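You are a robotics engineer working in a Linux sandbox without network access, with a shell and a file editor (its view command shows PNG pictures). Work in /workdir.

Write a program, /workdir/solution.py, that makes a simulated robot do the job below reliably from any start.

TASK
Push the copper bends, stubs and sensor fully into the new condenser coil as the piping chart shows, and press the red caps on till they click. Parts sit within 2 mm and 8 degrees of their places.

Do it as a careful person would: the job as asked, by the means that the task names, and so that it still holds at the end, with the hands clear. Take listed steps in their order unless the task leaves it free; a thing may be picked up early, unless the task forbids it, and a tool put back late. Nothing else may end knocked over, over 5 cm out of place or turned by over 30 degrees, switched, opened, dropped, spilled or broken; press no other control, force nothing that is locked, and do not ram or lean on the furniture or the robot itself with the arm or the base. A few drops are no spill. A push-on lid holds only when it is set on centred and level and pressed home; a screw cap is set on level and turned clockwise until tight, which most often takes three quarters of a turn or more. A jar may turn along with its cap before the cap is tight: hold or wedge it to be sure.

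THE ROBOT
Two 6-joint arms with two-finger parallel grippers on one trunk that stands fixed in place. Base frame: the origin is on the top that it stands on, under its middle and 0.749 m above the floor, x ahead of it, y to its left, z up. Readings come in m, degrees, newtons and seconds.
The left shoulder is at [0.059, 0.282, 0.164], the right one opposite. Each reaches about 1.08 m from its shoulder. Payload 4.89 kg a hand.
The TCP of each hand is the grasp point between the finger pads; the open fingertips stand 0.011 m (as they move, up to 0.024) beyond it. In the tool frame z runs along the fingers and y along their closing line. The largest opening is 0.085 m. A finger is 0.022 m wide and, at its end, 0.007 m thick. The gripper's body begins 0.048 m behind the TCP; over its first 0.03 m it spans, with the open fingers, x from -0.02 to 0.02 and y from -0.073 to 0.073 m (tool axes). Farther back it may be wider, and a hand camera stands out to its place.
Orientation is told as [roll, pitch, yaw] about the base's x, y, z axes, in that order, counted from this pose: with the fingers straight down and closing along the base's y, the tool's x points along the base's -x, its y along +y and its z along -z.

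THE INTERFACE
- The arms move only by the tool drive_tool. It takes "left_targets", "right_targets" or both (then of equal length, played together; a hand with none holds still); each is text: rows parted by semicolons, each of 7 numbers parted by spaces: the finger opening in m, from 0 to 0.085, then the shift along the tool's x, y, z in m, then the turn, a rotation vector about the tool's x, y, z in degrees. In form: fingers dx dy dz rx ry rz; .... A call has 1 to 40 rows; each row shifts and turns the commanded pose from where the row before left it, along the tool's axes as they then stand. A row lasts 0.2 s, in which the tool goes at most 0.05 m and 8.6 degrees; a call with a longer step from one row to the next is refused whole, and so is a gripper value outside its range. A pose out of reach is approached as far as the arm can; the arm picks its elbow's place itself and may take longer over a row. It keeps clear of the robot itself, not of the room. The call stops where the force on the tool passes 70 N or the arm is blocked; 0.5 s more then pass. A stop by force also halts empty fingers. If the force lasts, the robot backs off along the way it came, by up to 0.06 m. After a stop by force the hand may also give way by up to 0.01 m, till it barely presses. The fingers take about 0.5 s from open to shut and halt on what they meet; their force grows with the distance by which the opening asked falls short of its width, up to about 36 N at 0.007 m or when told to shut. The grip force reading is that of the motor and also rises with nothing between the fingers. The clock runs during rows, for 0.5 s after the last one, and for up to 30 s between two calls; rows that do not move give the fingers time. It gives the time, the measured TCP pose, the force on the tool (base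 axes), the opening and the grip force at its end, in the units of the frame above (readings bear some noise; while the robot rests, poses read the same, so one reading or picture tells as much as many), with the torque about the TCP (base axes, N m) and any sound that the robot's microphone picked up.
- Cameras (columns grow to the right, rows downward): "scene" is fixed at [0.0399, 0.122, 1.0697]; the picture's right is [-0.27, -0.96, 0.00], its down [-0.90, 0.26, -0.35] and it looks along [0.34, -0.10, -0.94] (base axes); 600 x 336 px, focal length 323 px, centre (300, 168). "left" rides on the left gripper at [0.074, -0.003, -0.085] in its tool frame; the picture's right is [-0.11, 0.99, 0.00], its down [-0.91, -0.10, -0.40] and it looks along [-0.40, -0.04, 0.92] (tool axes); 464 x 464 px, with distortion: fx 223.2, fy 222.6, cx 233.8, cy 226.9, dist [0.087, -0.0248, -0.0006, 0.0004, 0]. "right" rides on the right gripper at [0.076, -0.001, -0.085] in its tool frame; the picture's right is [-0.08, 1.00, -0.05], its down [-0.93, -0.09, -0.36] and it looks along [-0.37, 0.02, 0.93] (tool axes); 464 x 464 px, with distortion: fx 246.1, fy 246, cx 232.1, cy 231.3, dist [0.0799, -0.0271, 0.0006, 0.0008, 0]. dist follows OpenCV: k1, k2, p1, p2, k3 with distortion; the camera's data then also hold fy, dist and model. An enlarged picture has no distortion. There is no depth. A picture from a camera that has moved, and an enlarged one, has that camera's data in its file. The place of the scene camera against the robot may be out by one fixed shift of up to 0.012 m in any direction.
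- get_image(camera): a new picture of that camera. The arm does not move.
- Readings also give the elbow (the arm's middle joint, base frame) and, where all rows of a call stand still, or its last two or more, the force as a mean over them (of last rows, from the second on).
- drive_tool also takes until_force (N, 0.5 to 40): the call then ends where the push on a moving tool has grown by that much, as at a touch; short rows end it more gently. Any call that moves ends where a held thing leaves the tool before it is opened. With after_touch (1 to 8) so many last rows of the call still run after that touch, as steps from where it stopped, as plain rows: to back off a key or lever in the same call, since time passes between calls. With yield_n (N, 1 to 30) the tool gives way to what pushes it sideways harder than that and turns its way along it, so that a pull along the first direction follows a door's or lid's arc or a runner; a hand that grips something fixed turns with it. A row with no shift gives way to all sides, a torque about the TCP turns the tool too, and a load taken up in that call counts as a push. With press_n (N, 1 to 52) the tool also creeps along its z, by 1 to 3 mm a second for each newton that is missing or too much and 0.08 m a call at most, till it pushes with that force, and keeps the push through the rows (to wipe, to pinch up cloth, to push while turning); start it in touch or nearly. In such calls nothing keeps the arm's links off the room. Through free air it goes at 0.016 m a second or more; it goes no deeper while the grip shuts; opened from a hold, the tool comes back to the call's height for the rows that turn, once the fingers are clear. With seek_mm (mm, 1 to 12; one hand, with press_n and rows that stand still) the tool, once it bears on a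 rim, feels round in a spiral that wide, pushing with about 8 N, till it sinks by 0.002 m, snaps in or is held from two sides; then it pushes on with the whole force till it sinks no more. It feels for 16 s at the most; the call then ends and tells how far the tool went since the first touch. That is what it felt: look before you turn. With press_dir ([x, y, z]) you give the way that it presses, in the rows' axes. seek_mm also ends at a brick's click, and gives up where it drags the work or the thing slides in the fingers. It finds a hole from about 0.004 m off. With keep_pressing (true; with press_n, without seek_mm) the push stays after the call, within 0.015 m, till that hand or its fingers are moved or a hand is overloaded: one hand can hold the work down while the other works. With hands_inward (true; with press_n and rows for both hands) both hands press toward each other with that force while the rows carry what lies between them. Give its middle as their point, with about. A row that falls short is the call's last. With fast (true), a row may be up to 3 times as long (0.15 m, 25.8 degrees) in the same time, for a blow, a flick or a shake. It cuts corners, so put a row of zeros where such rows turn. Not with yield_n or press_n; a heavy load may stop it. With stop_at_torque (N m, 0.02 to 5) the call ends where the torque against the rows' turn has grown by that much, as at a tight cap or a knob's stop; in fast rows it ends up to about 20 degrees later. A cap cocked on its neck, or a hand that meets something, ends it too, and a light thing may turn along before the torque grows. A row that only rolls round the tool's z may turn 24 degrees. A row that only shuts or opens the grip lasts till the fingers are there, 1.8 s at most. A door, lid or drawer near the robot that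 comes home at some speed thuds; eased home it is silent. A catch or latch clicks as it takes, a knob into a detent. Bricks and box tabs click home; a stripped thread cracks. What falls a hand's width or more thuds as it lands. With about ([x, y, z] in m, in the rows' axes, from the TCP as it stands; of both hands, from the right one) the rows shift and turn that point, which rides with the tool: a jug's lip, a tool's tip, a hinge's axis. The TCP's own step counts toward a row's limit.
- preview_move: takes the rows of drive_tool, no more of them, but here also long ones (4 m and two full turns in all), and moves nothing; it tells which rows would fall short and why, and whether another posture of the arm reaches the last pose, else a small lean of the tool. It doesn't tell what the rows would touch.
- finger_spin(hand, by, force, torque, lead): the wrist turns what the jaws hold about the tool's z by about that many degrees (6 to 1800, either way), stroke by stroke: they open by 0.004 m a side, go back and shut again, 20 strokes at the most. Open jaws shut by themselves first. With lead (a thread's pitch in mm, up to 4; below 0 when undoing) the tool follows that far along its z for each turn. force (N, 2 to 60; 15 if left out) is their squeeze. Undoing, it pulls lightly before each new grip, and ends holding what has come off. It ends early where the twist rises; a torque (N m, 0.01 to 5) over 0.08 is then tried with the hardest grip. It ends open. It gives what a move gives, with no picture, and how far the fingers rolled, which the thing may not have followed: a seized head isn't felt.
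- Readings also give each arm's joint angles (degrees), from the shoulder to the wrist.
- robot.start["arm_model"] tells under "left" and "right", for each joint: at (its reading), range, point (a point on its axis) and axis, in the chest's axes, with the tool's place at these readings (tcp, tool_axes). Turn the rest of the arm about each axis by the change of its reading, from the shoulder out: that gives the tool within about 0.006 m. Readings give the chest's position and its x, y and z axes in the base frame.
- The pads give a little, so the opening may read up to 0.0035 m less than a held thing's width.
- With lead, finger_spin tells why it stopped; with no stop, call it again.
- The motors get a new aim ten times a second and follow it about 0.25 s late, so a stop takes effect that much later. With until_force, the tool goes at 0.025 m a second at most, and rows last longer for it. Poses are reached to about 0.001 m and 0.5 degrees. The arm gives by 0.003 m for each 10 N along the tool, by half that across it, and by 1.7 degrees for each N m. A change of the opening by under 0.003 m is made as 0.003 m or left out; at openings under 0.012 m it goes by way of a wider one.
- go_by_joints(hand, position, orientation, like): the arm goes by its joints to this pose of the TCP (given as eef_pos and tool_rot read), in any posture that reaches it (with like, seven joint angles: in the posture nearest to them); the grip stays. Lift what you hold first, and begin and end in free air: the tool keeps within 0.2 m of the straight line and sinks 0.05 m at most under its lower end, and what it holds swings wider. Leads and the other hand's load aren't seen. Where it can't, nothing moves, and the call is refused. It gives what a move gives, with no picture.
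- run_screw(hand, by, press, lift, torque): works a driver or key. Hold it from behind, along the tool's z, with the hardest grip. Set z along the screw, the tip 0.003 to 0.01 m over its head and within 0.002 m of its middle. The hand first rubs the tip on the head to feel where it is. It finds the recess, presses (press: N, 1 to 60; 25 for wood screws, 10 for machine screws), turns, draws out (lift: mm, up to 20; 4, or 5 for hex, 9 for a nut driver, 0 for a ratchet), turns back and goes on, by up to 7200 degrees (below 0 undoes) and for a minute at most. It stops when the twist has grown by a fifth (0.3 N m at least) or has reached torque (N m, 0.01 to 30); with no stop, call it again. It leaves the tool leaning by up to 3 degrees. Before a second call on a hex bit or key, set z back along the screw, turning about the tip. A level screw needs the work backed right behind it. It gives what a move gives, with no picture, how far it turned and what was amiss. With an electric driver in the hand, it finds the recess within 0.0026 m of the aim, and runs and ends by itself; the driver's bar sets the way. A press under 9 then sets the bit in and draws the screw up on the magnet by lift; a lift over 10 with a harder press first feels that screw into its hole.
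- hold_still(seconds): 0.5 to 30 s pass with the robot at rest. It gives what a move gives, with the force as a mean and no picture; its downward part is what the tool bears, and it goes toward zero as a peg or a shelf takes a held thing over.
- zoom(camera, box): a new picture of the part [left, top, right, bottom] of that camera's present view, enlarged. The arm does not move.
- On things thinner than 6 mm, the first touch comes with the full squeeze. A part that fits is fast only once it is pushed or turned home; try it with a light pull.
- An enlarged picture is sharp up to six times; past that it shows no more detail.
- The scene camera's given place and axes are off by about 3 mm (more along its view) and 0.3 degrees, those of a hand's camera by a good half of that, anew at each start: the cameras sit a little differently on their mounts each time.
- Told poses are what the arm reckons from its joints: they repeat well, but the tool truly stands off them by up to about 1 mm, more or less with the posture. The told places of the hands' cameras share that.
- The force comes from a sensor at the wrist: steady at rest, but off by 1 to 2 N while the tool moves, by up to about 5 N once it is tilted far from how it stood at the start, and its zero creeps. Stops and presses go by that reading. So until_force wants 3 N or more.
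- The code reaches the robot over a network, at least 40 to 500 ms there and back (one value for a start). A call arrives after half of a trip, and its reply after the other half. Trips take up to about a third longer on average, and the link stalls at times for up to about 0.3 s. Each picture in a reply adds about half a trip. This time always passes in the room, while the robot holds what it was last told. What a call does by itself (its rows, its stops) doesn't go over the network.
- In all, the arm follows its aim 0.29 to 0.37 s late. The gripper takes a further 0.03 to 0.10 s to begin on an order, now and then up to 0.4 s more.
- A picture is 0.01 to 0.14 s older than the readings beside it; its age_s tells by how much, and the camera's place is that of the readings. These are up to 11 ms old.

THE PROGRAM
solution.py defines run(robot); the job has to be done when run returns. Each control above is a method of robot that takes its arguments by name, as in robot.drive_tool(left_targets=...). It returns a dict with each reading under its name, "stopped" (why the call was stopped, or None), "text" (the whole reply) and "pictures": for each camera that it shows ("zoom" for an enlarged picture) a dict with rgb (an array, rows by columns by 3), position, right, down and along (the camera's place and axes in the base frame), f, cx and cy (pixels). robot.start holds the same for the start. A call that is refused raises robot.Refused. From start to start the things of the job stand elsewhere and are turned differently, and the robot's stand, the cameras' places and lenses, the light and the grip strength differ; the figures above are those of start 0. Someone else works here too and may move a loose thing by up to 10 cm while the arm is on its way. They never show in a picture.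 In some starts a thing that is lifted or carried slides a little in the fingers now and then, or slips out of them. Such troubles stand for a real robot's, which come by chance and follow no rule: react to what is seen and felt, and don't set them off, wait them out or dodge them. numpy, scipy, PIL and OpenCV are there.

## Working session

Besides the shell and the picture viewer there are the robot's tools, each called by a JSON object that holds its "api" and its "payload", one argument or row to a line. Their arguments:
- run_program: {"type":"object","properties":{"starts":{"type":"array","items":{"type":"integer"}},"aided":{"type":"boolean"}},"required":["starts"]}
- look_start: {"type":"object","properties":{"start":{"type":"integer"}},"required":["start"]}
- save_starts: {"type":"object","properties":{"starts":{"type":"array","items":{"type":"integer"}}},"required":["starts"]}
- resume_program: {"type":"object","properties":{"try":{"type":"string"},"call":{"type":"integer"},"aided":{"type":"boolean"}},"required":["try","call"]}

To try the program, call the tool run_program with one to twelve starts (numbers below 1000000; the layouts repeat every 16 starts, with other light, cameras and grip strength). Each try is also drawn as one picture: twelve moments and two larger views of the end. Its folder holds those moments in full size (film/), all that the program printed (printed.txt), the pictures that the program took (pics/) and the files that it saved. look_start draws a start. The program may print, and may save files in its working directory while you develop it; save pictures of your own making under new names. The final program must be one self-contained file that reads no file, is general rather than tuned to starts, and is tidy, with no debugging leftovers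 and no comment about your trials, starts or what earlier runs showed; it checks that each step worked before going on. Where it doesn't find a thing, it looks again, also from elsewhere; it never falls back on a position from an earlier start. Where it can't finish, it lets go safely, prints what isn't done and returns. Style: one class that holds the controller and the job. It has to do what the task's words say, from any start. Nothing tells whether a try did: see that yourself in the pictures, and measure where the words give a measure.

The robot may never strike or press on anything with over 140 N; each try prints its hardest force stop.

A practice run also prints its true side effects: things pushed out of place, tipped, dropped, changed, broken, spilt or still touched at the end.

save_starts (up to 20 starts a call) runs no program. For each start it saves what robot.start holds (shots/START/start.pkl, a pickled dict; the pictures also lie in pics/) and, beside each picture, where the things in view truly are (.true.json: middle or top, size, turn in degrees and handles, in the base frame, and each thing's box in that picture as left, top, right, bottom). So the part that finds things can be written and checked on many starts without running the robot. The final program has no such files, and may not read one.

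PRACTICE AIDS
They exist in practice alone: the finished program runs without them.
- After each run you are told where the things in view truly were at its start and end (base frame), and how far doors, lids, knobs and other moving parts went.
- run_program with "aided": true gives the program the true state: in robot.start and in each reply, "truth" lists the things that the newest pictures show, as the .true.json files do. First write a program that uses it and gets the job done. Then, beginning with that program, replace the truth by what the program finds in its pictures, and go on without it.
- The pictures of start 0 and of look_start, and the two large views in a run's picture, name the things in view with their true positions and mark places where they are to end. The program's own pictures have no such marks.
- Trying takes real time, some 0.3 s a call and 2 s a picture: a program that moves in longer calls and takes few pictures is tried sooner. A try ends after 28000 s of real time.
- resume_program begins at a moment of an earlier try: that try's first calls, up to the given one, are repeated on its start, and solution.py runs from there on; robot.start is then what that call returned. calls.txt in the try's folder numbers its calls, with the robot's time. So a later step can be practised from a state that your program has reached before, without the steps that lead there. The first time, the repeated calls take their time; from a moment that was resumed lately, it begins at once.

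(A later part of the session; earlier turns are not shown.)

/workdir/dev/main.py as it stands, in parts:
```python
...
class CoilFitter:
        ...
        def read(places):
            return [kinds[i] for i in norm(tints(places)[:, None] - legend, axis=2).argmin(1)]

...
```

```bash
cd /workdir/dev; sed -n 1380,1841p main.py
```

```text
            yaws = (-yaw, 180 - yaw)
        fit = self.fit_held(views)
        if fit.quality < 0.5:
            raise RuntimeError(f"the {NAME[held.kind]} is not seen well in the fingers")
        # A slide along the fingers that shows at every pick is really a difference between the arms.
        if not held.measured:
            self.slides[hand].append((self.middle(fit) - self.middle(held))[2])
        held.pose, held.measured = raised(fit.pose, -np.median(self.slides[hand])), True

    # ------------------------------------------------------------------ choosing grips

    def grips(self, kind, frame):
        """The ways to take a resting part by either hand, cheapest first."""
        found = []
        for cost, hold, point, width in holds(kind, self.scale):
            tool = frame @ hold
            if abs(tool[2, 1]) > 0.35 or tool[2, 2] > -0.45:
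                continue
            cost += 3 * (1 + tool[2, 2]) + 3 * abs(tool[2, 1])
            for hand in SIDE:
                joints = joints_for(hand, tool)
                if joints is not None:
                    strain = abs(joints[5] - joints[0]) / 300 + max(75 - joints[2], 0) / 12
                    on_its_side = SIDE[hand] * (tool[1, 3] + self.work[1, 3] / 2)
                    price = cost + strain - 3 * on_its_side + 0.3 * (hand != self.worker)
                    grip = SimpleNamespace(hand=hand, tool=tool, hold=inv(hold), point=point, drift=(0, 0),
                                           width=width, gap=round(width + JAW_SPARE, 3))
                    grip.cost = price + 3 * sum(alike(grip, other) for other in self.tried)
                    found.append(grip)
        return sorted(found, key=lambda grip: grip.cost)

    @staticmethod
    def way_out(choice):
        """Poses on the way up from a grip: between the jaws at first, then drifting as it says."""
        start = 0.012 * (np.array([0, 0, 1]) - choice.tool[2, 1] * choice.tool[:3, 1])
        return [choice.tool] + [pose(start + height * np.r_[choice.drift, 1]) @ choice.tool
                                for height in (0, 0.012, 0.028, 0.048)]

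    def room(self, choice, solids, need=LEAST_ROOM):
        """The least clearance on the way to and from a grip, or one that is less than needed."""
        joints = joints_for(choice.hand, choice.tool)
        least = -1.0 if joints is None else 0.002 * abs(joints - JOINT_RANGE).min()
        for tool in self.way_out(choice):
            if least >= need:
                least = min(least, self.clearance(choice.hand, tool, choice.gap, solids))
        return least

    def eased(self, grip, kind, solids):
        """The grip turned and shifted a little, to where it has most room."""
        pad, pinch = pose(apply(grip.hold, grip.point)), pose(grip.point)
        on_a_round = kind not in SPAN or grip.point[0] != 0
        limits = [20 * on_a_round, 10, 0.003, 0.8, 0.8]

        def altered(amounts):
            spin, pitch, aside, *drift = np.tanh(amounts) * limits
            hold = (pad @ pose((aside, 0, 0), (0, pitch, 0)) @ inv(pad) @ grip.hold
                    @ pinch @ pose(turn=(0, 0, spin)) @ inv(pinch))
            changes = {"tool": grip.tool @ grip.hold @ inv(hold), "hold": hold, "drift": drift}
            return SimpleNamespace(**{**vars(grip), **changes})

        def crowding(amounts):
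            way = self.way_out(altered(amounts))
            rooms = [self.clearance(grip.hand, tool, grip.gap, solids) for tool in way]
            return np.logaddexp.reduce(np.array(rooms) / -0.001) + 0.02 * amounts @ amounts

        simplex = np.vstack([np.zeros(5), 0.4 * np.eye(5)])
        return altered(minimize(crowding, simplex[0], method="Nelder-Mead",
                                options={"initial_simplex": simplex, "maxfev": 120}).x)

    def tight_grips(self, kind, grips, solids):
        """The roomiest of these grips that are unlike each other, each eased."""
        chosen = []
        for grip in sorted(grips, key=lambda grip: -self.clearance(grip.hand, grip.tool, grip.gap, solids)):
            if len(chosen) < 14 and not any(alike(grip, other) for other in chosen):
                chosen.append(grip)
        return sorted((self.eased(grip, kind, solids) for grip in chosen), key=lambda grip: grip.cost)

    def cheapest(self, choices, solids, need=LEAST_ROOM, usable=None):
        """Of choices sorted by cost, the best once lack of room is counted in; None if none fits."""
        best, least = None, np.inf
        for choice in choices:
            if choice.cost >= least:
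                break
            room = self.room(choice, solids, need)
            cost = choice.cost + 3 * max(1 - room / 0.008, 0) ** 2
            if room >= need and cost < least and (usable is None or usable(choice)):
                best, least = choice, cost
        return best

    def placings(self, grip, targets, lean):
        """The tool poses that put a gripped part at these (cost, pose, slot), cheapest first."""
        found, offset = [], inv(grip.hold)
        for cost, frame, slot in targets:
            tool = raised(frame @ offset, 0 if slot else 0.002)
            steep = -tool[2, 2] > math.cos(math.radians(lean)) and abs(tool[2, 1]) < 0.2
            joints = joints_for(grip.hand, tool) if steep else None
            if joints is not None:
                price = cost + abs(joints[5] - joints[0]) / 200 + abs(joints[4] - 90) / 60
                found.append(SimpleNamespace(hand=grip.hand, tool=tool, pose=frame, slot=slot, cost=price,
                                             drift=(0, 0), gap=round(grip.width + 0.007, 3)))
        return sorted(found, key=lambda placing: placing.cost)

    def way_in(self, search, grip, need=LEAST_ROOM):
        """How a part so gripped goes into an open slot, or None."""
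        targets = [(-6 * SIDE[grip.hand] * slot.pose[1, 3], self.seat(grip.hand, slot) @ spin, slot)
                   for slot in self.open_slots(search.kind) for spin in self.shape(search.kind).spins]
        return self.cheapest(self.placings(grip, targets, 56), search.solids, need)

    def free_spots(self, solids):
        """A few roomy places on the bench, each with the room round it."""
        spots = apply(self.work, lattice(np.arange(-0.14, 0.25, 0.02), np.arange(-0.36, 0.41, 0.02), 0))
        worth, found = np.minimum(distances(spots, solids), 0.09), []
        worth[norm(abs(spots[:, :2]) - abs(SHOULDER[:2]), axis=1) < 0.27] = 0
        while worth.max() > 0.04 and len(found) < 6:
            found.append((spots[worth.argmax()], worth.max()))
            worth[norm(spots - found[-1][0], axis=1) < 0.12] = 0
        return found

    def leading_on(self, search, choices, need, key, onward):
        """The cheapest choice from which there is a way onward; each key is looked into only once."""
        def usable(choice):
            if key(choice) not in search.known:
                search.known[key(choice)] = onward(choice)
            return search.known[key(choice)]

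        hopeful = (choice for choice in choices if search.known.get(key(choice), True))
        return self.cheapest(hopeful, search.solids, need, usable)

    def way_down(self, search, grip, moves, need=LEAST_ROOM):
        """How to set a gripped part on free bench, so many moves from its slot (0: anyhow), or None."""
        kind, body = search.kind, self.shape(search.kind)
        if moves == 0:
            height = max(apply(grip.hold, body.skin)[:, 2].max(), fingertip(0) + 0.002)
            stances = [pose((0, 0, height), turn) @ DOWN @ grip.hold for turn in ALL_ROUND[::2]]
        else:
            stances = [pose(turn=turn) for turn in ALL_ROUND[::2]]
            stances += [lying @ spin for lying in self.stances(kind, 45)[-8:] for spin in body.spins]
        here = self.aim[grip.hand][:3, 3]
        targets = [(norm(spot - here) - 20 * room - 4 * stance[2, 2], pose(spot) @ stance, None)
                   for spot, room in search.spots for stance in stances]

        def onward(rest):
            return moves == 0 or self.way_up(search, self.grips(kind, rest.pose), moves, search.spare)

        return self.leading_on(search, self.placings(grip, targets, 68), need,
                               lambda rest: (moves, signature(kind, rest.pose)), onward)

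    def way_up(self, search, grips, moves, need=LEAST_ROOM):
        """The best of the grips from which a resting part gets into a slot in so many moves, or None."""
        def onward(grip):
            if moves == 1:
                return self.way_in(search, grip, search.spare / 3)
            return self.way_down(search, grip, moves - 1, search.spare)

        return self.leading_on(search, grips, need,
                               lambda grip: (moves, signature(search.kind, grip.hold), grip.hand), onward)

    def searches(self, kind, solids):
        """Searches for a way into a slot, with their numbers of moves: first those with room to spare."""
        roomy, tight = (SimpleNamespace(kind=kind, solids=solids, spots=self.free_spots(solids),
                                        spare=spare, known={}) for spare in (0.0075, 0.003))
        return (roomy, 1), (roomy, 2), (tight, 1), (roomy, 3), (tight, 2)

    def plan_grip(self, part):
        """The grip with which a resting part's way into a slot begins, or None."""
        solids, grips = self.obstacles(but=part), self.grips(part.kind, part.pose)
        searches = self.searches(part.kind, solids)
        best = self.way_up(searches[0][0], grips, 1, 0.003)
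        if best is None:
            grips = sorted(grips + self.tight_grips(part.kind, grips, solids), key=lambda grip: grip.cost)
        for search, moves in searches:
            best = best or self.way_up(search, grips, moves)
        return best

    def plan_drag(self, part):
        """How shut fingertips can draw a part towards open bench: the hand, its pose and the shift."""
        solids, skin = self.obstacles(but=part), apply(part.pose, self.shape(part.kind).skin[::5])

        def crowding(shift):
            gaps = [distances(skin + share * shift, solids).min() for share in (0.2, 0.4, 0.7, 1)]
            headroom = distances(skin + shift + [0, 0, 0.08], solids).min()
            return -20 * min(min(gaps) + 0.001, 0) - min(gaps[-1], 0.02) - headroom

        offsets = skin - skin[:, None]
        overtopped = ((norm(offsets[..., :2], axis=2) < 0.01) & (offsets[..., 2] > 0.001)).any(1)
        touches, crest = [], skin[~overtopped]
        for lean in np.linspace(0, 60, 3000):
            towards, yaw = self.random.uniform(0, 360, 2)
            leaning = pose(self.random.choice(crest), (0, 0, towards)) @ pose(turn=(lean, 0, 0))
            tool = leaning @ downward((0, 0, 0), yaw)
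            touches.append(tool @ pose((*np.tanh(10 * tool[2, :2]) * [0.011, 0.007], -fingertip(0))))
        touches = [(hand, tool) for tool in touches for hand in SIDE
                   if self.clearance(hand, tool, 0, solids) > 0.003]
        for shift in sorted((pose(turn=turn)[:3, 0] * 0.04 for turn in ALL_ROUND), key=crowding)[:6]:
            for hand, tool in touches:
                if all(self.clearance(hand, pose(share * step) @ tool, 0, solids) > 0.003
                       for share in (1, 0.5) for step in (shift, shift + [0, 0, 0.04])):
                    return hand, tool, shift
        raise RuntimeError(f"the {NAME[part.kind]} cannot be reached where it is")

    # ------------------------------------------------------------------ handling one part

    def spans(self, hand, width):
        return -0.0035 < self.state[hand + "_opening"] - width < 0.005

    def check_grip(self):
        hand, held = self.worker, self.held
        fallen = "left the tool" in str(self.state["stopped"])
        if self.spans(hand, held.width) and not fallen:
            return
        self.aim = {either: self.tool(either) for either in SIDE}
        held.width = self.state[hand + "_opening"]
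        if fallen or held.width < 0.003:
            self.held = None
        raise self.missing(f"the {NAME[held.kind]} has slipped")

    def pick(self, part, grip):
        hand, solids = grip.hand, self.obstacles(but=part)
        self.worker = hand
        self.tried.append(grip)
        self.set_gap(hand, grip.gap)
        self.travel(hand, self.way_out(grip)[-1], [grip.tool])
        view = self.look_down(hand, self.middle(part), 0.05)
        frame = self.refine(part.kind, part.pose, [view], np.array([0.002, 0.002, 1e-5, 0.01, 0.01, 1]))
        if len(self.edges(part.kind, frame, view, 0.002)[0]) < 25:
            frame = part.pose
        elif self.sharpness(part.kind, frame, [view]) < 0.35:
            raise self.missing(f"the {NAME[part.kind]} is no longer where it was")
        way = [frame @ inv(part.pose) @ tool for tool in self.way_out(grip)]
        part.blocked = not self.follow(hand, way[-2::-1], until_force=10)
        if part.blocked:
            raise RuntimeError(f"the fingers met something on their way to the {NAME[part.kind]}")
        self.set_gap(hand, 0)
        if not self.spans(hand, grip.width):
            self.set_gap(hand, grip.gap)
            raise self.missing(f"the fingers missed the {NAME[part.kind]}")
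        self.held = SimpleNamespace(kind=part.kind, pose=inv(self.tool(hand)) @ frame, width=grip.width,
                                    measured=False)
        self.parts = [other for other in self.parts if other is not part]
        load, gap = self.load(hand), round(grip.width, 3)

        def lift(shift):
            return [pose((*shift, 0)) @ tool for tool in way[1:]]

        def ease(shift):
            room = min(self.clearance(hand, tool, gap, solids, load=load) for tool in lift(shift)[1:])
            return min(room, 0.005) - norm(shift) / 10

        shift = max(lattice((0, -0.006, 0.006), (0, -0.006, 0.006)), key=ease)
        self.go(hand, raised(way[0], 0.003), *lift(shift))

    def drag(self, part):
        """Slides a part out of a corner or a heap in which the fingers cannot close on it."""
        hand, tool, shift = self.plan_drag(part)
        self.set_gap(hand, 0)
        self.travel(hand, raised(pose(shift) @ tool, 0.04), [tool])
        zero = self.force(hand)
        if self.follow(hand, [raised(pose(0.2 * shift) @ tool, 0.02), raised(tool, 0.004)], until_force=5):
            self.feel_down(hand, raised(tool, -0.005), 3)
        self.press(hand, zero + 6)
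        self.follow(hand, [pose(shift) @ self.aim[hand]], 0.003, until_force=15)
        self.back_off(hand, 0.04)
        self.mishaps.append(self.middle(part))
        part.pose, part.examined, part.blocked = pose(0.7 * shift) @ part.pose, False, False

    def let_go(self, hand, gap, height):
        self.set_gap(hand, gap)
        self.held = None
        self.back_off(hand, height)

    def set_down(self, rest):
        hand, kind = rest.hand, self.held.kind
        self.travel(hand, raised(rest.tool, 0.05), [rest.tool])
        self.go(hand, raised(rest.tool, 0.003), until_force=8)
        self.feel_down(hand, raised(rest.tool, -0.007), 3)
        self.parts.append(loose_part(kind, rest.pose, 1.0))
        self.let_go(hand, rest.gap + 0.006, 0.06)

    def insert(self, placing):
        """Leads the part in as far as its tight fit and lets go; False if it would not enter."""
        hand, tool, depth = placing.hand, placing.tool, DEPTH[placing.slot.kind]
        above = raised(tool, depth + 0.03)
        self.travel(hand, above, [tool])

        def push(force):
            goal = raised(self.aim[hand], tool[2, 3] - self.aim[hand][2, 3] - 0.007)
            return self.feel_down(hand, goal, force) - 0.007

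        if self.follow(hand, [raised(tool, depth + 0.002)], until_force=8):
            left = push(8)
            if left > 0.004:
                left = push(16)
            if abs(left - depth) < 0.003:
                way = [float(v) for v in -self.aim[hand][2, :3]]
                self.drive(hand, [STILL] * 3, press_n=18, press_dir=way, seek_mm=4)
                self.aim[hand] = self.tool(hand)
                left = push(16)
            if depth - 0.0045 < left < depth - 0.0015:
                left = push(30)
            if -0.003 < left < depth - 0.003:
                placing.slot.filled = True
                crown = placing.pose[2, 3] + HEIGHT[placing.slot.kind]
                self.let_go(hand, placing.gap, crown + fingertip(0) + 0.022 - tool[2, 3])
                return True
        self.back_off(hand, above[2, 3] - self.aim[hand][2, 3], 0.01)
        return False

    def press_home(self, hand, slot):
        """Presses on the part with the shut fingertips, and checks how deep it then sits."""
        top = apply(self.seat(hand, slot), (0, 0, HEIGHT[slot.kind] * self.scale + fingertip(0)))
        yaw = turn_of(self.seat(hand, slot))[2]
        hover, solids = DEPTH[slot.kind] + 0.004, self.obstacles()
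        tools = [downward(top + [0, 0, hover], yaw + turn) for turn in range(0, 360, 15)]
        # To press, the arm aims deeper than it gets, and it takes no aim that is too close to itself.
        choices = [(3 * (self.clearance(hand, raised(tool, -hover - 0.022), 0, trunk()) < 0), tool)
                   for tool in tools]

        def has_room_below(tool):
            return self.clearance(hand, raised(tool, 0.004 - hover), 0, solids) > 0.002

        above = self.easiest(hand, choices, 0, 0.008, has_room_below)
        self.set_gap(hand, 0)
        self.travel(hand, above, [raised(above, -hover)])
        zero = self.force(hand)
        self.follow(hand, [raised(above, -hover - 0.004)], 0.0025, until_force=5)
        proud = self.tool(hand)[2, 3] - top[2]
        caps_home = sum(other.home for other in self.slots if other.kind == "cap")
        for force in PRESS_FORCES:
            if not slot.home and -0.0025 < proud < DEPTH[slot.kind] - 0.002:
                proud = self.press(hand, zero + force) - top[2]
                clicked = slot.kind != "cap" or self.clicks > caps_home
                slot.home = clicked and -0.0025 < proud < SEATED_WITHIN
        self.back_off(hand, 0.05)
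        slot.filled = proud > -0.0025
        if not slot.filled:
            raise self.missing(f"no {NAME[slot.kind]} is felt at {slot.label}")
        if not slot.home:
            raise RuntimeError(f"the {NAME[slot.kind]} at {slot.label} does not go home")

    def present_grip(self):
        return SimpleNamespace(hand=self.worker, hold=self.held.pose, width=self.held.width)

    def handle(self, part, kinds):
        """Brings a part into its slot, or to a free spot where it can be gripped better."""
        grip = self.cheapest(self.grips(part.kind, part.pose), self.obstacles(but=part))
        hand = grip.hand if grip else "left" if part.pose[1, 3] > 0 else "right"
        second_opinion = self.failures(self.middle(part)) == 1 and not self.outlying(part)
        self.examine(OTHER[hand] if second_opinion else hand, part)
        if part.kind not in kinds or not self.open_slots(part.kind):
            return
        grip = None if part.blocked and part.quality < 0.75 else self.plan_grip(part)
        if grip is None:
            self.drag(part)
            return
        self.pick(part, grip)
        search, _ = self.searches(part.kind, self.obstacles())[0]
        for _ in range(3):
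            self.measure_held(self.worker)
            placing = self.way_in(search, self.present_grip())
            if placing is None:
                break
            if self.insert(placing):
                self.press_home(self.worker, placing.slot)
                return
        self.put_aside()

    def put_aside(self):
        searches = self.searches(self.held.kind, self.obstacles())
        for search, moves in (*searches[:3], (searches[0][0], 0)):
            rest = self.way_down(search, self.present_grip(), moves)
            if rest:
                self.set_down(rest)
                return
        raise RuntimeError(f"there is no room to set the {NAME[self.held.kind]} down")

    def recover(self):
        """After a step that failed: lifts the hands out of the work and frees them."""
        for hand in SIDE:
            if self.tool(hand)[2, 3] < self.work[2, 3] + 0.2:
                self.follow(hand, [raised(self.aim[hand], 0.05)], 0.02, until_force=20)
        if self.held is not None:
            self.put_aside()

    # ------------------------------------------------------------------ the job

    def prepare(self):
        for hand in SIDE:
            x, y, z = self.aim[hand][:3, 3]
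            self.go(hand, raised(self.aim[hand], max(0.38 - z, 0)), downward((min(x, 0.45), y, 0.38)))
        coil = self.find_coil()
        for hand in ("right", "left"):
            self.place_coil(hand, coil)
            coil = self.calibrate(hand, coil)
        self.worker = "left"
        self.read_chart()

    def attempt(self, step, *arguments):
        try:
            step(*arguments)
            return True
        except (RuntimeError, ValueError, cv2.error) as trouble:
            print("Setback:", trouble)
            return False

    def failures(self, place):
        return sum(norm(place - mishap) < 0.02 for mishap in self.mishaps)

    def next_step(self, kinds, thorough):
        """The step that brings this stage on, its arguments and its place; None if there is none.

        A thorough search also takes a close look at what seemed to be parts of other kinds.
        """
        for slot in self.slots:
            place = (self.work @ slot.pose)[:3, 3]
            if slot.kind in kinds and slot.filled and not slot.home and self.failures(place) < 3:
                hands = sorted(SIDE, key=lambda hand: -SIDE[hand] * place[1])
                return self.press_home, (hands[self.failures(place) % 2], slot), place
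        wanted = [kind for kind in kinds if self.open_slots(kind)]
        choice = [part for part in self.parts if part.quality > 0 and self.failures(self.middle(part)) < 3
                  and part.kind in (wanted if part.examined else NAME if thorough else kinds)]
        if not wanted or not choice:
            return None
        part = min(choice, key=lambda part: 2 * self.failures(self.middle(part)) + (part.pose[2, 2] < 0.9)
                   + 5 * max(0.6 - part.quality, 0) + 2 * self.outlying(part)
                   - SIDE[self.worker] * part.pose[1, 3])
        return self.handle, (part, kinds), self.middle(part)

    def do_stage(self, kinds):
        slots = [slot for slot in self.slots if slot.kind in kinds and not slot.home]
        self.mishaps, self.tried, searches = [], [], 0
        for _ in range(45 + 4 * len(slots)):
            if self.held is not None:
                self.attempt(self.recover)
                continue
            wanted = any(self.open_slots(kind) for kind in kinds)
            if wanted and not self.surveyed:
                self.attempt(self.survey)
            found = self.next_step(kinds, searches == 2)
            if found is None:
                if not wanted or searches == 3:
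                    return
                searches, self.surveyed = searches + 1, False
            elif not self.attempt(found[0], *found[1]):
                self.mishaps.append(found[2])
                self.attempt(self.recover)

    def run(self):
        if self.attempt(self.prepare):
            for kinds in STAGES:
                self.do_stage(kinds)
        self.attempt(self.recover)
        for hand in SIDE:
            self.attempt(self.park, hand)
        undone = [f"{NAME[slot.kind]} at {slot.label}" for slot in self.slots if not slot.home]
        if undone or not self.slots:
            print("Not done:", ", ".join(undone) or "no part is fitted")
        else:
            print("All parts are pressed home.")


def run(robot):
    CoilFitter(robot).run()
```

```bash
cd /workdir; cp dev/main.py solution.py; python3 -c "import ast;ast.parse(open('solution.py').read())"; python3 -m pyflakes solution.py 2>&1 | head; grep -n -i -E "truth|open\(|pickle|log\(" solution.py | grep -v "np.log" | head
```

```text
python3.13: No module named pyflakes
```

{"api": "run_program", "payload": {
  "starts": [107,108,109,110,111,112,113,114,115,116,117,118]
}}

```text
start 107: the program ran to its end; ended at 1760 s after 863 calls; force stops 0; side effects: none; picture: runs/031_start107/film.png
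truly, at the start (base frame, m): short return bend middle [0.342, 0.142, 0.012], turned -9.0 degrees; short return bend middle [0.248, 0.151, 0.012], turned 155.0 degrees; short return bend middle [0.525, 0.02, 0.012], turned -163.0 degrees; short return bend middle [0.405, -0.197, 0.012], turned -6.0 degrees; short return bend middle [0.28, -0.729, 0.012], turned 39.0 degrees; short return bend middle [0.455, -0.404, 0.012], turned -104.0 degrees; short return bend middle [0.211, -0.334, 0.012], turned 104.0 degrees; short return bend middle [0.32, -0.507, 0.012], turned 155.0 degrees; tall crossover bend middle [0.383, 0.017, 0.028], turned -96.0 degrees; necked liquid stub middle [0.437, -0.101, 0.015], turned -61.0 degrees; collared gas stub middle [0.396, -0.245, 0.018], turned -148.0 degrees; tall crossover bend middle [0.324, -0.59, 0.028], turned -96.0 degrees; necked liquid stub middle [0.168, -0.672, 0.015], turned -171.0 degrees; collared gas stub middle [0.464, -0.578, 0.018], turned -30.0 degrees; blue coil sensor middle [0.386, -0.353, 0.014], turned -62.0 degrees; red dust cap middle [0.236, -0.148, 0.002], turned -50.0 degrees
truly, at the end (base frame, m): short return bend middle [0.309, -0.149, 0.099], turned -96.0 degrees; short return bend middle [0.326, -0.111, 0.099], turned 144.0 degrees; short return bend middle [0.292, -0.454, 0.099], turned 144.0 degrees; short return bend middle [0.312, -0.251, 0.099], turned -155.0 degrees; short return bend middle [0.31, -0.416, 0.099], turned 84.0 degrees; short return bend middle [0.306, -0.314, 0.099], turned -156.0 degrees; short return bend middle [0.317, -0.204, 0.099], turned 144.0 degrees; short return bend middle [0.301, -0.361, 0.099], turned 144.0 degrees; tall crossover bend middle [0.317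, -0.205, 0.107], turned -126.0 degrees; necked liquid stub middle [0.323, -0.276, 0.102], turned -38.0 degrees; collared gas stub middle [0.336, -0.151, 0.105], turned -157.0 degrees; tall crossover bend middle [0.301, -0.36, 0.107], turned -126.0 degrees; necked liquid stub middle [0.295, -0.289, 0.102], turned -171.0 degrees; collared gas stub middle [0.283, -0.414, 0.105], turned -35.0 degrees; blue coil sensor middle [0.267, -0.279, 0.087], turned 76.0 degrees; red dust cap middle [0.336, -0.151, 0.127], turned -85.0 degrees
Setback: the short bend has slipped
Setback: the short bend has slipped
Setback: the short bend has slipped
Setback: the left hand gets no view of a part
Setback: the sensor has slipped
Setback: the left hand gets no view of a part
Setback: what looked like a sensor is none on a closer look
All parts are pressed home.

start 108: the program ran to its end; ended at 973 s after 580 calls; force stops 0; side effects: none; picture: runs/031_start108/film.png
truly, at the start (base frame, m): short return bend middle [0.248, 0.199, 0.009], turned -19.0 degrees; short return bend middle [0.315, 0.347, 0.009], turned 81.0 degrees; short return bend middle [0.255, 0.024, 0.009], turned -62.0 degrees; short return bend middle [0.415, -0.037, 0.009], turned -131.0 degrees; short return bend middle [0.237, -0.188, 0.009], turned 12.0 degrees; short return bend middle [0.212, -0.47, 0.009], turned 151.0 degrees; short return bend middle [0.203, -0.348, 0.009], turned -109.0 degrees; short return bend middle [0.389, -0.452, 0.009], turned 14.0 degrees; tall crossover bend middle [0.402, 0.235, 0.025], turned -94.0 degrees; tall crossover bend middle [0.36, -0.374, 0.025], turned -94.0 degrees; necked liquid stub middle [0.479, -0.303, 0.013], turned -103.0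 degrees; collared gas stub middle [0.43, -0.258, 0.016], turned 112.0 degrees; blue coil sensor middle [0.417, 0.08, 0.011], turned 62.0 degrees; red dust cap middle [0.453, -0.1, 0.0], turned 22.0 degrees; red dust cap middle [0.435, -0.209, 0.0], turned -177.0 degrees; piping chart middle [0.611, -0.025, 0.12], turned -90.0 degrees
truly, at the end (base frame, m): short return bend middle [0.333, 0.063, 0.093], turned 86.0 degrees; short return bend middle [0.349, 0.1, 0.093], turned -34.0 degrees; short return bend middle [0.342, 0.009, 0.093], turned -34.0 degrees; short return bend middle [0.326, -0.232, 0.093], turned 146.0 degrees; short return bend middle [0.339, -0.036, 0.093], turned 26.0 degrees; short return bend middle [0.335, -0.097, 0.093], turned -154.0 degrees; short return bend middle [0.332, -0.142, 0.093], turned 146.0 degrees; short return bend middle [0.342, -0.196, 0.093], turned 86.0 degrees; tall crossover bend middle [0.343, 0.009, 0.102], turned -124.0 degrees; tall crossover bend middle [0.332, -0.142, 0.102], turned -124.0 degrees; collared gas stub middle [0.316, -0.194, 0.1], turned 154.0 degrees; red dust cap middle [0.316, -0.194, 0.121], turned -12.0 degrees; red dust cap middle [0.359, 0.061, 0.121], turned 134.0 degrees; blue test plug middle [0.397, 0.569, -0.002], turned 78.0 degrees; yellow test plug middle [0.295, 0.531, -0.002], turned 35.0 degrees; brown test plug middle [0.467, 0.633, -0.002], turned 138.0 degrees
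All parts are pressed home.

start 109: the program ran to its end; ended at 1299 s after 638 calls; force stops 1, the hardest at 70 N; side effects: none; picture: runs/031_start109/film.png
truly, at the start (base frame, m): short return bend middle [0.391, 0.364, 0.011], turned 37.0 degrees; short return bend middle [0.555, 0.224, 0.011], turned 68.0 degrees; short return bend middle [0.247, 0.111, -0.002], turned 92.0 degrees; short return bend middle [0.418, -0.03, 0.011], turned -42.0 degrees; short return bend middle [0.429, -0.099, 0.011], turned -66.0 degrees; short return bend middle [0.354, -0.474, 0.011], turned -9.0 degrees; short return bend middle [0.206, -0.314, 0.011], turned 21.0 degrees; short return bend middle [0.226, -0.136, 0.011], turned -30.0 degrees; tall crossover bend middle [0.355, 0.246, 0.027], turned -88.0 degrees; collared gas stub middle [0.522, 0.335, 0.017], turned 112.0 degrees; tall crossover bend middle [0.375, -0.364, 0.027], turned -88.0 degrees; necked liquid stub middle [0.419, -0.186, 0.014], turned -90.0 degrees; collared gas stub middle [0.54, -0.457, 0.017], turned -67.0 degrees; blue coil sensor middle [0.406, -0.157, 0.013], turned 74.0 degrees; red dust cap middle [0.43, 0.105, 0.001], turned -154.0 degrees; red dust cap middle [0.435, -0.242, 0.001], turned -168.0 degrees
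truly, at the end (base frame, m): short return bend middle [0.318, 0.017, 0.097], turned -28.0 degrees; short return bend middle [0.316, 0.11, 0.097], turned -28.0 degrees; short return bend middle [0.303, 0.07, 0.097], turned -88.0 degrees; short return bend middle [0.326, -0.23, 0.097], turned -28.0 degrees; short return bend middle [0.32, -0.03, 0.097], turned 32.0 degrees; short return bend middle [0.338, -0.192, 0.097], turned -88.0 degrees; short return bend middle [0.323, -0.138, 0.097], turned 152.0 degrees; short return bend middle [0.322, -0.092, 0.097], turned 32.0 degrees; tall crossover bend middle [0.319, 0.017, 0.105], turned 62.0 degrees; necked liquid stub middle [0.334, -0.052, 0.1], turned 24.0 degrees; tall crossover bend middle [0.323, -0.138, 0.105], turned 62.0 degrees; necked liquid stub middle [0.308, -0.069, 0.1], turned -71.0 degrees; collared gas stub middle [0.312, -0.192, 0.103], turned -66.0 degrees; red dust cap middle [0.33, 0.071, 0.124], turned 133.0 degrees; red dust cap middle [0.312, -0.192, 0.124], turned 165.0 degrees; brown test plug middle [0.373, 0.662, -0.001], turned 149.0 degrees
Setback: the fingers missed the cap
All parts are pressed home.

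start 110: the program ran to its end; ended at 1221 s after 578 calls; force stops 0; side effects: none; picture: runs/031_start110/film.png
truly, at the start (base frame, m): short return bend middle [0.386, 0.22, 0.016], turned 128.0 degrees; short return bend middle [0.423, 0.04, 0.016], turned 126.0 degrees; short return bend middle [0.358, -0.018, 0.016], turned -120.0 degrees; short return bend middle [0.398, -0.407, 0.016], turned -79.0 degrees; short return bend middle [0.443, -0.557, 0.016], turned -91.0 degrees; short return bend middle [0.384, -0.093, 0.016], turned 124.0 degrees; short return bend middle [0.289, -0.584, 0.016], turned 19.0 degrees; tall crossover bend middle [0.26, 0.145, 0.032], turned -87.0 degrees; necked liquid stub middle [0.395, 0.109, 0.019], turned -167.0 degrees; tall crossover bend middle [0.297, -0.464, 0.032], turned -87.0 degrees; necked liquid stub middle [0.329, -0.344, 0.019], turned -6.0 degrees; collared gas stub middle [0.279, -0.211, 0.03], turned 134.0 degrees; blue coil sensor middle [0.285, 0.039, 0.018], turned 121.0 degrees; red dust cap middle [0.335, -0.124, 0.005], turned -26.0 degrees; red dust cap middle [0.341, -0.183, 0.005], turned 14.0 degrees; piping chart middle [0.521, -0.203, 0.126], turned -85.0 degrees
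truly, at the end (base frame, m): short return bend middle [0.224, 0.011, 0.103], turned 154.0 degrees; short return bend middle [0.213, -0.029, 0.103], turned -87.0 degrees; short return bend middle [0.23, -0.084, 0.103], turned 153.0 degrees; short return bend middle [0.256, -0.294, 0.103], turned 93.0 degrees; short return bend middle [0.232, -0.131, 0.103], turned 33.0 degrees; short return bend middle [0.236, -0.193, 0.103], turned 33.0 degrees; short return bend middle [0.244, -0.334, 0.103], turned -27.0 degrees; short return bend middle [0.239, -0.24, 0.103], turned -26.0 degrees; tall crossover bend middle [0.23, -0.083, 0.111], turned 63.0 degrees; necked liquid stub middle [0.221, -0.17, 0.106], turned 154.0 degrees; collared gas stub middle [0.229, -0.296, 0.109], turned -105.0 degrees; tall crossover bend middle [0.239, -0.24, 0.111], turned 63.0 degrees; necked liquid stub middle [0.247, -0.153, 0.106], turned 15.0 degrees; collared gas stub middle [0.24, -0.028, 0.109], turned 126.0 degrees; blue coil sensor middle [0.192, -0.164, 0.091], turned 125.0 degrees; red dust cap middle [0.24, -0.028, 0.131], turned -82.0 degrees
All parts are pressed home.

start 111: the program ran to its end; ended at 5223 s after 2266 calls; force stops 1, the hardest at 111 N; side effects: none; picture: runs/031_start111/film.png
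truly, at the start (base frame, m): short return bend middle [0.2, 0.138, 0.017], turned 37.0 degrees; short return bend middle [0.459, 0.201, 0.017], turned -145.0 degrees; short return bend middle [0.206, 0.429, 0.017], turned 19.0 degrees; short return bend middle [0.495, 0.267, 0.017], turned -148.0 degrees; short return bend middle [0.308, -0.419, 0.017], turned 37.0 degrees; short return bend middle [0.249, -0.324, 0.017], turned -29.0 degrees; short return bend middle [0.373, -0.423, 0.017], turned 155.0 degrees; short return bend middle [0.564, -0.359, 0.017], turned -179.0 degrees; tall crossover bend middle [0.346, 0.32, 0.033], turned -84.0 degrees; necked liquid stub middle [0.229, 0.211, 0.02], turned 156.0 degrees; collared gas stub middle [0.208, 0.277, 0.023], turned 172.0 degrees; tall crossover bend middle [0.414, -0.286, 0.033], turned -84.0 degrees; necked liquid stub middle [0.445, -0.382, 0.02], turned -38.0 degrees; collared gas stub middle [0.459, -0.037, 0.023], turned -59.0 degrees; blue coil sensor middle [0.491, 0.128, 0.019], turned 26.0 degrees; red dust cap middle [0.252, 0.03, 0.006], turned 109.0 degrees
truly, at the end (base frame, m): short return bend middle [0.332, 0.044, 0.104], turned 36.0 degrees; short return bend middle [0.327, 0.09, 0.104], turned 156.0 degrees; short return bend middle [0.316, 0.184, 0.104], turned -24.0 degrees; short return bend middle [0.307, 0.143, 0.104], turned 96.0 degrees; short return bend middle [0.367, -0.163, 0.113], turned -22.0 degrees; short return bend middle [0.364, -0.118, 0.104], turned 96.0 degrees; short return bend middle [0.344, -0.066, 0.104], turned -24.0 degrees; short return bend middle [0.339, -0.018, 0.104], turned -143.0 degrees; tall crossover bend middle [0.327, 0.091, 0.112],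 turned 66.0 degrees; necked liquid stub middle [0.348, 0.022, 0.107], turned 127.0 degrees; collared gas stub middle [0.334, 0.146, 0.11], turned 134.0 degrees; tall crossover bend middle [0.344, -0.065, 0.112], turned 66.0 degrees; collared gas stub middle [0.337, -0.121, 0.11], turned -51.0 degrees; red dust cap middle [0.346, -0.101, 0.102], turned -144.0 degrees; red dust cap middle [0.354, -0.119, 0.099], turned -123.0 degrees; black test plug middle [0.358, 0.503, 0.004], turned 137.0 degrees
 a necked stub is none on a closer look
Setback: what looked like a tall bend is none on a closer look
Setback: what looked like a cap is none on a closer look
Setback: what looked like a necked stub is none on a closer look
Setback: the tall bend has slipped
Setback: the tall bend is not seen well in the fingers
Setback: the tall bend has slipped
Setback: the left hand has no clear way
Setback: the necked stub is not seen well in the fingers
Setback: the necked stub is not seen well in the fingers
Setback: the necked stub is not seen well in the fingers
Setback: the necked stub is not seen well in the fingers
Setback: what looked like a necked stub is none on a closer look
Setback: the left hand was held up
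Setback: the left hand was held up
Setback: the left hand was held up
Setback: the left hand was held up
Setback: the left hand was held up
Setback: the left hand was held up
Setback: the left hand was held up
Setback: the left hand was held up
Setback: the left hand was held up
Setback: the left hand was held up
Setback: the left hand was held up
Setback: the left hand was held up
Setback: the left hand was held up
Setback: the left hand was held up
Setback: the right hand was held up
Setback: the short bend at front 12-back 12 does not go home
Setback: the short bend at front 12-back 12 does not go home
Setback: the short bend at front 12-back 12 does not go home
Setback: the necked stub is not seen well in the fingers
Setback: the necked stub is not seen well in the fingers
Setback: the necked stub is not seen well in the fingers
Setback: what looked like a necked stub is none on a closer look
Setback: what looked like a necked stub is none on a closer look
Setback: what looked like a collared stub is none on a closer look
Setback: the left hand was held up
Setback: the left hand was held up
Setback: the left hand was held up
Setback: the left hand was held up
Setback: what looked like a necked stub is none on a closer look
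Setback: no cap is felt at front 11
Setback: no cap is felt at front 11
Setback: what looked like a cap is none on a closer look
Setback: what looked like a cap is none on a closer look
Setback: what looked like a necked stub is none on a closer look
Setback: what looked like a necked stub is none on a closer look
Setback: what looked like a necked stub is none on a closer look
Setback: what looked like a cap is none on a closer look
Not done: necked stub at front 7, cap at front 11, cap at back 2, short bend at front 12-back 12

start 112: the program ran to its end; ended at 1328 s after 662 calls; force stops 0; side effects: none; picture: runs/031_start112/film.png
truly, at the start (base frame, m): short return bend middle [0.48, 0.374, 0.01], turned -121.0 degrees; short return bend middle [0.541, 0.283, 0.01], turned 82.0 degrees; short return bend middle [0.208, 0.332, 0.01], turned 121.0 degrees; short return bend middle [0.413, 0.41, 0.01], turned 75.0 degrees; short return bend middle [0.439, -0.16, 0.01], turned -117.0 degrees; short return bend middle [0.436, -0.428, 0.01], turned -75.0 degrees; short return bend middle [0.197, -0.427, 0.01], turned 73.0 degrees; short return bend middle [0.482, -0.335, 0.01], turned 116.0 degrees; tall crossover bend middle [0.374, 0.302, 0.026], turned -93.0 degrees; collared gas stub middle [0.444, 0.158, 0.017], turned -113.0 degrees; tall crossover bend middle [0.353, -0.319, 0.026], turned -92.0 degrees; necked liquid stub middle [0.365, -0.396, 0.014], turned -8.0 degrees; collared gas stub middle [0.343, -0.43, 0.017], turned -91.0 degrees; blue coil sensor middle [0.379, 0.061, 0.012], turned 63.0 degrees; red dust cap middle [0.239, -0.09, 0.0], turned -61.0 degrees; red dust cap middle [0.446, -0.279, 0.0], turned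 8.0 degrees
truly, at the end (base frame, m): short return bend middle [0.325, 0.158, 0.096], turned 148.0 degrees; short return bend middle [0.31, 0.12, 0.096], turned 88.0 degrees; short return bend middle [0.322, 0.065, 0.096], turned 148.0 degrees; short return bend middle [0.32, 0.018, 0.096], turned 28.0 degrees; short return bend middle [0.313, -0.183, 0.096], turned 148.0 degrees; short return bend middle [0.328, -0.145, 0.096], turned 88.0 degrees; short return bend middle [0.316, -0.09, 0.096], turned 148.0 degrees; short return bend middle [0.318, -0.044, 0.096], turned -152.0 degrees; tall crossover bend middle [0.322, 0.065, 0.105], turned -122.0 degrees; necked liquid stub middle [0.333, -0.005, 0.1], turned -52.0 degrees; collared gas stub middle [0.337, 0.119, 0.103], turned -117.0 degrees; tall crossover bend middle [0.316, -0.09, 0.105], turned -122.0 degrees; necked liquid stub middle [0.305, -0.02, 0.1], turned -50.0 degrees; collared gas stub middle [0.301, -0.144, 0.103], turned -67.0 degrees; blue coil sensor middle [0.277, -0.011, 0.085], turned 30.0 degrees; red dust cap middle [0.301, -0.144, 0.124], turned -65.0 degrees
Setback: the short bend has slipped
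All parts are pressed home.

start 113: the program ran to its end; ended at 1045 s after 577 calls; force stops 0; side effects: none; picture: runs/031_start113/film.png
truly, at the start (base frame, m): short return bend middle [0.618, 0.343, 0.018], turned -126.0 degrees; short return bend middle [0.228, 0.119, 0.018], turned -139.0 degrees; short return bend middle [0.313, 0.387, 0.018], turned -147.0 degrees; short return bend middle [0.214, 0.259, 0.018], turned 117.0 degrees; short return bend middle [0.291, -0.227, 0.018], turned 114.0 degrees; short return bend middle [0.443, -0.431, 0.018], turned -47.0 degrees; short return bend middle [0.584, -0.284, 0.018], turned 115.0 degrees; short return bend middle [0.658, -0.35, 0.018], turned 78.0 degrees; tall crossover bend middle [0.38, 0.276, 0.033], turned -85.0 degrees; necked liquid stub middle [0.431, 0.052, 0.021], turned 1.0 degrees; collared gas stub middle [0.545, 0.274, 0.024], turned 130.0 degrees; tall crossover bend middle [0.431, -0.332, 0.033], turned -85.0 degrees; necked liquid stub middle [0.617, -0.374, 0.021], turned -52.0 degrees; collared gas stub middle [0.464, -0.055, 0.024], turned -107.0 degrees; red dust cap middle [0.296, -0.116, 0.008], turned 91.0 degrees; red dust cap middle [0.457, 0.083, 0.008], turned -62.0 degrees
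truly, at the end (base frame, m): short return bend middle [0.356, 0.042, 0.101], turned 155.0 degrees; short return bend middle [0.36, -0.002, 0.101], turned -145.0 degrees; short return bend middle [0.349, 0.132, 0.101], turned 155.0 degrees; short return bend middle [0.339, 0.094, 0.101], turned 95.0 degrees; short return bend middle [0.376, -0.195, 0.101], turned 155.0 degrees; short return bend middle [0.386, -0.157, 0.101], turned -85.0 degrees; short return bend middle [0.365, -0.062, 0.101], turned -145.0 degrees; short return bend middle [0.369, -0.106, 0.101], turned -25.0 degrees; tall crossover bend middle [0.356, 0.043, 0.109], turned 65.0 degrees; collared gas stub middle [0.365, 0.096, 0.107], turned 57.0 degrees; tall crossover bend middle [0.369, -0.106, 0.109], turned 65.0 degrees; collared gas stub middle [0.361, -0.159, 0.107], turned 168.0 degrees; red dust cap middle [0.361, -0.159, 0.128], turned 97.0 degrees; red dust cap middle [0.365, 0.096, 0.128], turned -12.0 degrees; blue test plug middle [0.349, 0.513, 0.006], turned 65.0 degrees; brown test plug middle [0.353, 0.724, 0.006], turned 41.0 degrees
All parts are pressed home.

start 114: the program ran to its end; ended at 1035 s after 578 calls; force stops 1, the hardest at 88 N; side effects: none; picture: runs/031_start114/film.png
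truly, at the start (base frame, m): short return bend middle [0.223, 0.166, 0.015], turned 36.0 degrees; short return bend middle [0.361, 0.354, 0.015], turned -13.0 degrees; short return bend middle [0.409, 0.16, 0.015], turned -44.0 degrees; short return bend middle [0.412, 0.014, 0.019], turned -141.0 degrees; short return bend middle [0.276, 0.025, 0.015], turned 100.0 degrees; short return bend middle [0.592, -0.289, 0.015], turned -74.0 degrees; short return bend middle [0.432, -0.421, 0.015], turned -49.0 degrees; short return bend middle [0.505, -0.163, 0.015], turned 136.0 degrees; tall crossover bend middle [0.384, 0.274, 0.03], turned -87.0 degrees; necked liquid stub middle [0.466, 0.382, 0.018], turned -95.0 degrees; collared gas stub middle [0.467, -0.071, 0.021], turned 51.0 degrees; tall crossover bend middle [0.414, -0.335, 0.03], turned -87.0 degrees; necked liquid stub middle [0.515, -0.045, 0.018], turned -103.0 degrees; collared gas stub middle [0.514, -0.284, 0.021], turned 109.0 degrees; red dust cap middle [0.28, 0.369, 0.005], turned -121.0 degrees; red dust cap middle [0.252, -0.309, 0.005], turned -125.0 degrees
truly, at the end (base frame, m): short return bend middle [0.335, 0.097, 0.1], turned -87.0 degrees; short return bend middle [0.347, 0.135, 0.1], turned -27.0 degrees; short return bend middle [0.351, 0.044, 0.1], turned -27.0 degrees; short return bend middle [0.354, -0.002, 0.1], turned -147.0 degrees; short return bend middle [0.359, -0.109, 0.1], turned 153.0 degrees; short return bend middle [0.357, -0.063, 0.1], turned 33.0 degrees; short return bend middle [0.375, -0.162, 0.1], turned -87.0 degrees; short return bend middle [0.364, -0.2, 0.1], turned 153.0 degrees; tall crossover bend middle [0.352, 0.044, 0.108], turned 63.0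 degrees; necked liquid stub middle [0.368, -0.024, 0.103], turned -154.0 degrees; collared gas stub middle [0.362, 0.098, 0.106], turned 156.0 degrees; tall crossover bend middle [0.359, -0.109, 0.108], turned 63.0 degrees; necked liquid stub middle [0.342, -0.041, 0.103], turned -128.0 degrees; collared gas stub middle [0.349, -0.163, 0.106], turned 113.0 degrees; blue coil sensor middle [0.314, -0.035, 0.088], turned 144.0 degrees; red dust cap middle [0.362, 0.098, 0.127], turned -118.0 degrees
All parts are pressed home.

start 115: the program ran to its end; ended at 1110 s after 581 calls; force stops 1, the hardest at 70 N; side effects: none; picture: runs/031_start115/film.png
truly, at the start (base frame, m): short return bend middle [0.457, 0.25, 0.012], turned -68.0 degrees; short return bend middle [0.247, -0.002, 0.012], turned -75.0 degrees; short return bend middle [0.429, -0.023, 0.012], turned -111.0 degrees; short return bend middle [0.563, 0.105, 0.012], turned -26.0 degrees; short return bend middle [0.238, -0.089, 0.012], turned -62.0 degrees; short return bend middle [0.424, -0.199, 0.012], turned -122.0 degrees; short return bend middle [0.441, -0.297, 0.012], turned -159.0 degrees; short return bend middle [0.562, -0.503, 0.012], turned -155.0 degrees; tall crossover bend middle [0.403, 0.141, 0.029], turned -95.0 degrees; necked liquid stub middle [0.32, 0.241, 0.016], turned 140.0 degrees; collared gas stub middle [0.44, -0.127, 0.019], turned -156.0 degrees; tall crossover bend middle [0.351, -0.466, 0.029], turned -95.0 degrees; necked liquid stub middle [0.201, -0.256, 0.016], turned 70.0 degrees; collared gas stub middle [0.238, -0.299, 0.019], turned -110.0 degrees; blue coil sensor middle [0.496, -0.092, 0.014], turned -180.0 degrees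; red dust cap middle [0.504, 0.046, 0.002], turned -63.0 degrees
truly, at the end (base frame, m): short return bend middle [0.347, 0.014, 0.1], turned -35.0 degrees; short return bend middle [0.339, -0.08, 0.1], turned 145.0 degrees; short return bend middle [0.318, -0.331, 0.1], turned -35.0 degrees; short return bend middle [0.335, -0.128, 0.1], turned 25.0 degrees; short return bend middle [0.33, -0.19, 0.1], turned -155.0 degrees; short return bend middle [0.326, -0.237, 0.1], turned 145.0 degrees; short return bend middle [0.335, -0.293, 0.1], turned -95.0 degrees; tall crossover bend middle [0.34, -0.08, 0.108], turned -125.0 degrees; necked liquid stub middle [0.347, -0.152, 0.104], turned 75.0 degrees; collared gas stub middle [0.308, -0.291, 0.106], turned -160.0 degrees; tall crossover bend middle [0.326, -0.237, 0.108], turned -125.0 degrees; necked liquid stub middle [0.319, -0.165, 0.104], turned 109.0 degrees; blue coil sensor middle [0.29, -0.156, 0.088], turned 176.0 degrees; red dust cap middle [0.358, -0.026, 0.128], turned -68.0 degrees; red dust cap middle [0.308, -0.291, 0.128], turned 18.0 degrees; brown test plug middle [0.404, 0.503, 0.0], turned 97.0 degrees
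All parts are pressed home.

start 116: the program ran to its end; ended at 1543 s after 648 calls; force stops 0; side effects: none; picture: runs/031_start116/film.png
truly, at the start (base frame, m): short return bend middle [0.34, 0.39, 0.012], turned 124.0 degrees; short return bend middle [0.217, 0.176, -0.001], turned 99.0 degrees; short return bend middle [0.221, 0.237, 0.012], turned -62.0 degrees; short return bend middle [0.395, 0.061, 0.012], turned -9.0 degrees; short return bend middle [0.409, -0.035, 0.012], turned 88.0 degrees; short return bend middle [0.399, -0.414, 0.012], turned -131.0 degrees; short return bend middle [0.357, -0.024, 0.012], turned -75.0 degrees; short return bend middle [0.139, -0.291, 0.012], turned -130.0 degrees; tall crossover bend middle [0.355, 0.285, 0.027], turned -95.0 degrees; necked liquid stub middle [0.226, 0.408, 0.015], turned 118.0 degrees; collared gas stub middle [0.445, 0.127, 0.018], turned -36.0 degrees; tall crossover bend middle [0.304, -0.323, 0.027], turned -95.0 degrees; necked liquid stub middle [0.238, -0.443, 0.015], turned -111.0 degrees; collared gas stub middle [0.187, -0.049, 0.018], turned -29.0 degrees; blue coil sensor middle [0.359, -0.135, 0.014], turned -81.0 degrees; red dust cap middle [0.359, -0.172, 0.002], turned -64.0 degrees
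truly, at the end (base frame, m): short return bend middle [0.3, 0.149, 0.095], turned 145.0 degrees; short return bend middle [0.28, -0.09, 0.095], turned -35.0 degrees; short return bend middle [0.285, 0.113, 0.095], turned 85.0 degrees; short return bend middle [0.293, 0.06, 0.095], turned -35.0 degrees; short return bend middle [0.284, -0.045, 0.095], turned 25.0 degrees; short return bend middle [0.289, -0.143, 0.095], turned -95.0 degrees; short return bend middle [0.289, 0.015, 0.095], turned -155.0 degrees; short return bend middle [0.273, -0.179, 0.095], turned 145.0 degrees; tall crossover bend middle [0.293, 0.06, 0.103], turned -125.0 degrees; collared gas stub middle [0.31, 0.111, 0.101], turned -41.0 degrees; tall crossover bend middle [0.281, -0.09, 0.103], turned 55.0 degrees; collared gas stub middle [0.263, -0.141, 0.101], turned 8.0 degrees; red dust cap middle [0.263, -0.141, 0.122], turned 156.0 degrees; red dust cap middle [0.31, 0.111, 0.122], turned -122.0 degrees; brown test plug middle [0.359, 0.644, 0.0], turned 115.0 degrees; blue test plug middle [0.315, 0.607, 0.0], turned 130.0 degrees
Setback: the short bend has slipped
All parts are pressed home.

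start 117: the program ran to its end; ended at 1352 s after 670 calls; force stops 0; side effects: none; picture: runs/031_start117/film.png
truly, at the start (base frame, m): short return bend middle [0.461, 0.008, 0.019], turned -64.0 degrees; short return bend middle [0.358, 0.323, 0.019], turned -152.0 degrees; short return bend middle [0.188, -0.043, 0.019], turned 149.0 degrees; short return bend middle [0.45, -0.103, 0.019], turned 99.0 degrees; short return bend middle [0.406, -0.179, 0.019], turned -131.0 degrees; short return bend middle [0.46, -0.357, 0.019], turned -128.0 degrees; short return bend middle [0.222, -0.145, 0.006], turned -69.0 degrees; short return bend middle [0.178, -0.323, 0.019], turned 78.0 degrees; tall crossover bend middle [0.37, 0.217, 0.035], turned -92.0 degrees; necked liquid stub middle [0.239, 0.282, 0.022], turned 9.0 degrees; collared gas stub middle [0.276, 0.072, 0.033], turned 10.0 degrees; tall crossover bend middle [0.341, -0.387, 0.035], turned -94.0 degrees; necked liquid stub middle [0.216, -0.219, 0.022], turned 82.0 degrees; collared gas stub middle [0.289, -0.527, 0.025], turned 110.0 degrees; blue coil sensor middle [0.208, 0.051, 0.021], turned 31.0 degrees; red dust cap middle [0.252, -0.033, 0.009], turned 0.0 degrees
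truly, at the end (base frame, m): short return bend middle [0.319, 0.073, 0.105], turned -33.0 degrees; short return bend middle [0.304, 0.035, 0.105], turned -93.0 degrees; short return bend middle [0.302, -0.269, 0.105], turned 147.0 degrees; short return bend middle [0.312, -0.067, 0.105], turned -153.0 degrees; short return bend middle [0.307, -0.176, 0.105], turned 147.0 degrees; short return bend middle [0.318, -0.231, 0.105], turned -93.0 degrees; short return bend middle [0.315, -0.02, 0.105], turned -33.0 degrees; short return bend middle [0.309, -0.129, 0.105], turned 27.0 degrees; tall crossover bend middle [0.315, -0.02, 0.114], turned -123.0 degrees; necked liquid stub middle [0.325, -0.091, 0.109], turned 25.0 degrees; collared gas stub middle [0.331, 0.033, 0.112], turned -14.0 degrees; tall crossover bend middle [0.307, -0.176, 0.114], turned -123.0 degrees; necked liquid stub middle [0.297, -0.105, 0.109], turned 31.0 degrees; collared gas stub middle [0.291, -0.23, 0.112], turned 99.0 degrees; blue coil sensor middle [0.268, -0.097, 0.094], turned 28.0 degrees; red dust cap middle [0.331, 0.033, 0.133], turned -7.0 degrees
Setback: the collared stub has slipped
All parts are pressed home.

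start 118: the program ran to its end; ended at 1324 s after 637 calls; force stops 0; side effects: none; picture: runs/031_start118/film.png
truly, at the start (base frame, m): short return bend middle [0.233, 0.184, 0.011], turned -9.0 degrees; short return bend middle [0.392, 0.039, 0.016], turned 5.0 degrees; short return bend middle [0.467, 0.147, 0.011], turned -46.0 degrees; short return bend middle [0.372, 0.373, 0.011], turned -131.0 degrees; short return bend middle [0.194, -0.246, 0.011], turned 135.0 degrees; short return bend middle [0.173, -0.29, 0.011], turned -171.0 degrees; short return bend middle [0.42, -0.464, 0.011], turned -21.0 degrees; short return bend middle [0.268, -0.454, 0.011], turned 66.0 degrees; tall crossover bend middle [0.402, 0.258, 0.027], turned -97.0 degrees; necked liquid stub middle [0.581, 0.222, 0.015], turned -174.0 degrees; collared gas stub middle [0.511, 0.304, 0.018], turned -23.0 degrees; tall crossover bend middle [0.33, -0.347, 0.027], turned -97.0 degrees; collared gas stub middle [0.4, -0.186, 0.018], turned -5.0 degrees; blue coil sensor middle [0.438, 0.0, 0.013], turned 82.0 degrees; red dust cap middle [0.475, 0.008, 0.002], turned -128.0 degrees; piping chart middle [0.577, -0.081, 0.119], turned -97.0 degrees
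truly, at the end (base frame, m): short return bend middle [0.343, 0.126, 0.096], turned 143.0 degrees; short return bend middle [0.303, -0.205, 0.096], turned 143.0 degrees; short return bend middle [0.314, -0.115, 0.096], turned 143.0 degrees; short return bend middle [0.321, -0.169, 0.096], turned 83.0 degrees; collared gas stub middle [0.295, -0.166, 0.102], turned 79.0 degrees; blue coil sensor middle [0.282, -0.035, 0.085], turned 71.0 degrees; red dust cap middle [0.351, 0.087, 0.123], turned -161.0 degrees; red dust cap middle [0.295, -0.166, 0.123], turned -135.0 degrees; blue test plug middle [0.389, 0.576, 0.0], turned 81.0 degrees; yellow test plug middle [0.334, 0.568, 0.0], turned 54.0 degrees; black test plug middle [0.425, 0.494, 0.0], turned 140.0 degrees; red test plug middle [0.364, 0.47, 0.0], turned 60.0 degrees; green test plug middle [0.243, 0.494, 0.0], turned 112.0 degrees; brown test plug middle [0.514, 0.658, 0.0], turned 70.0 degrees
Setback: the necked stub has slipped
All parts are pressed home.
```

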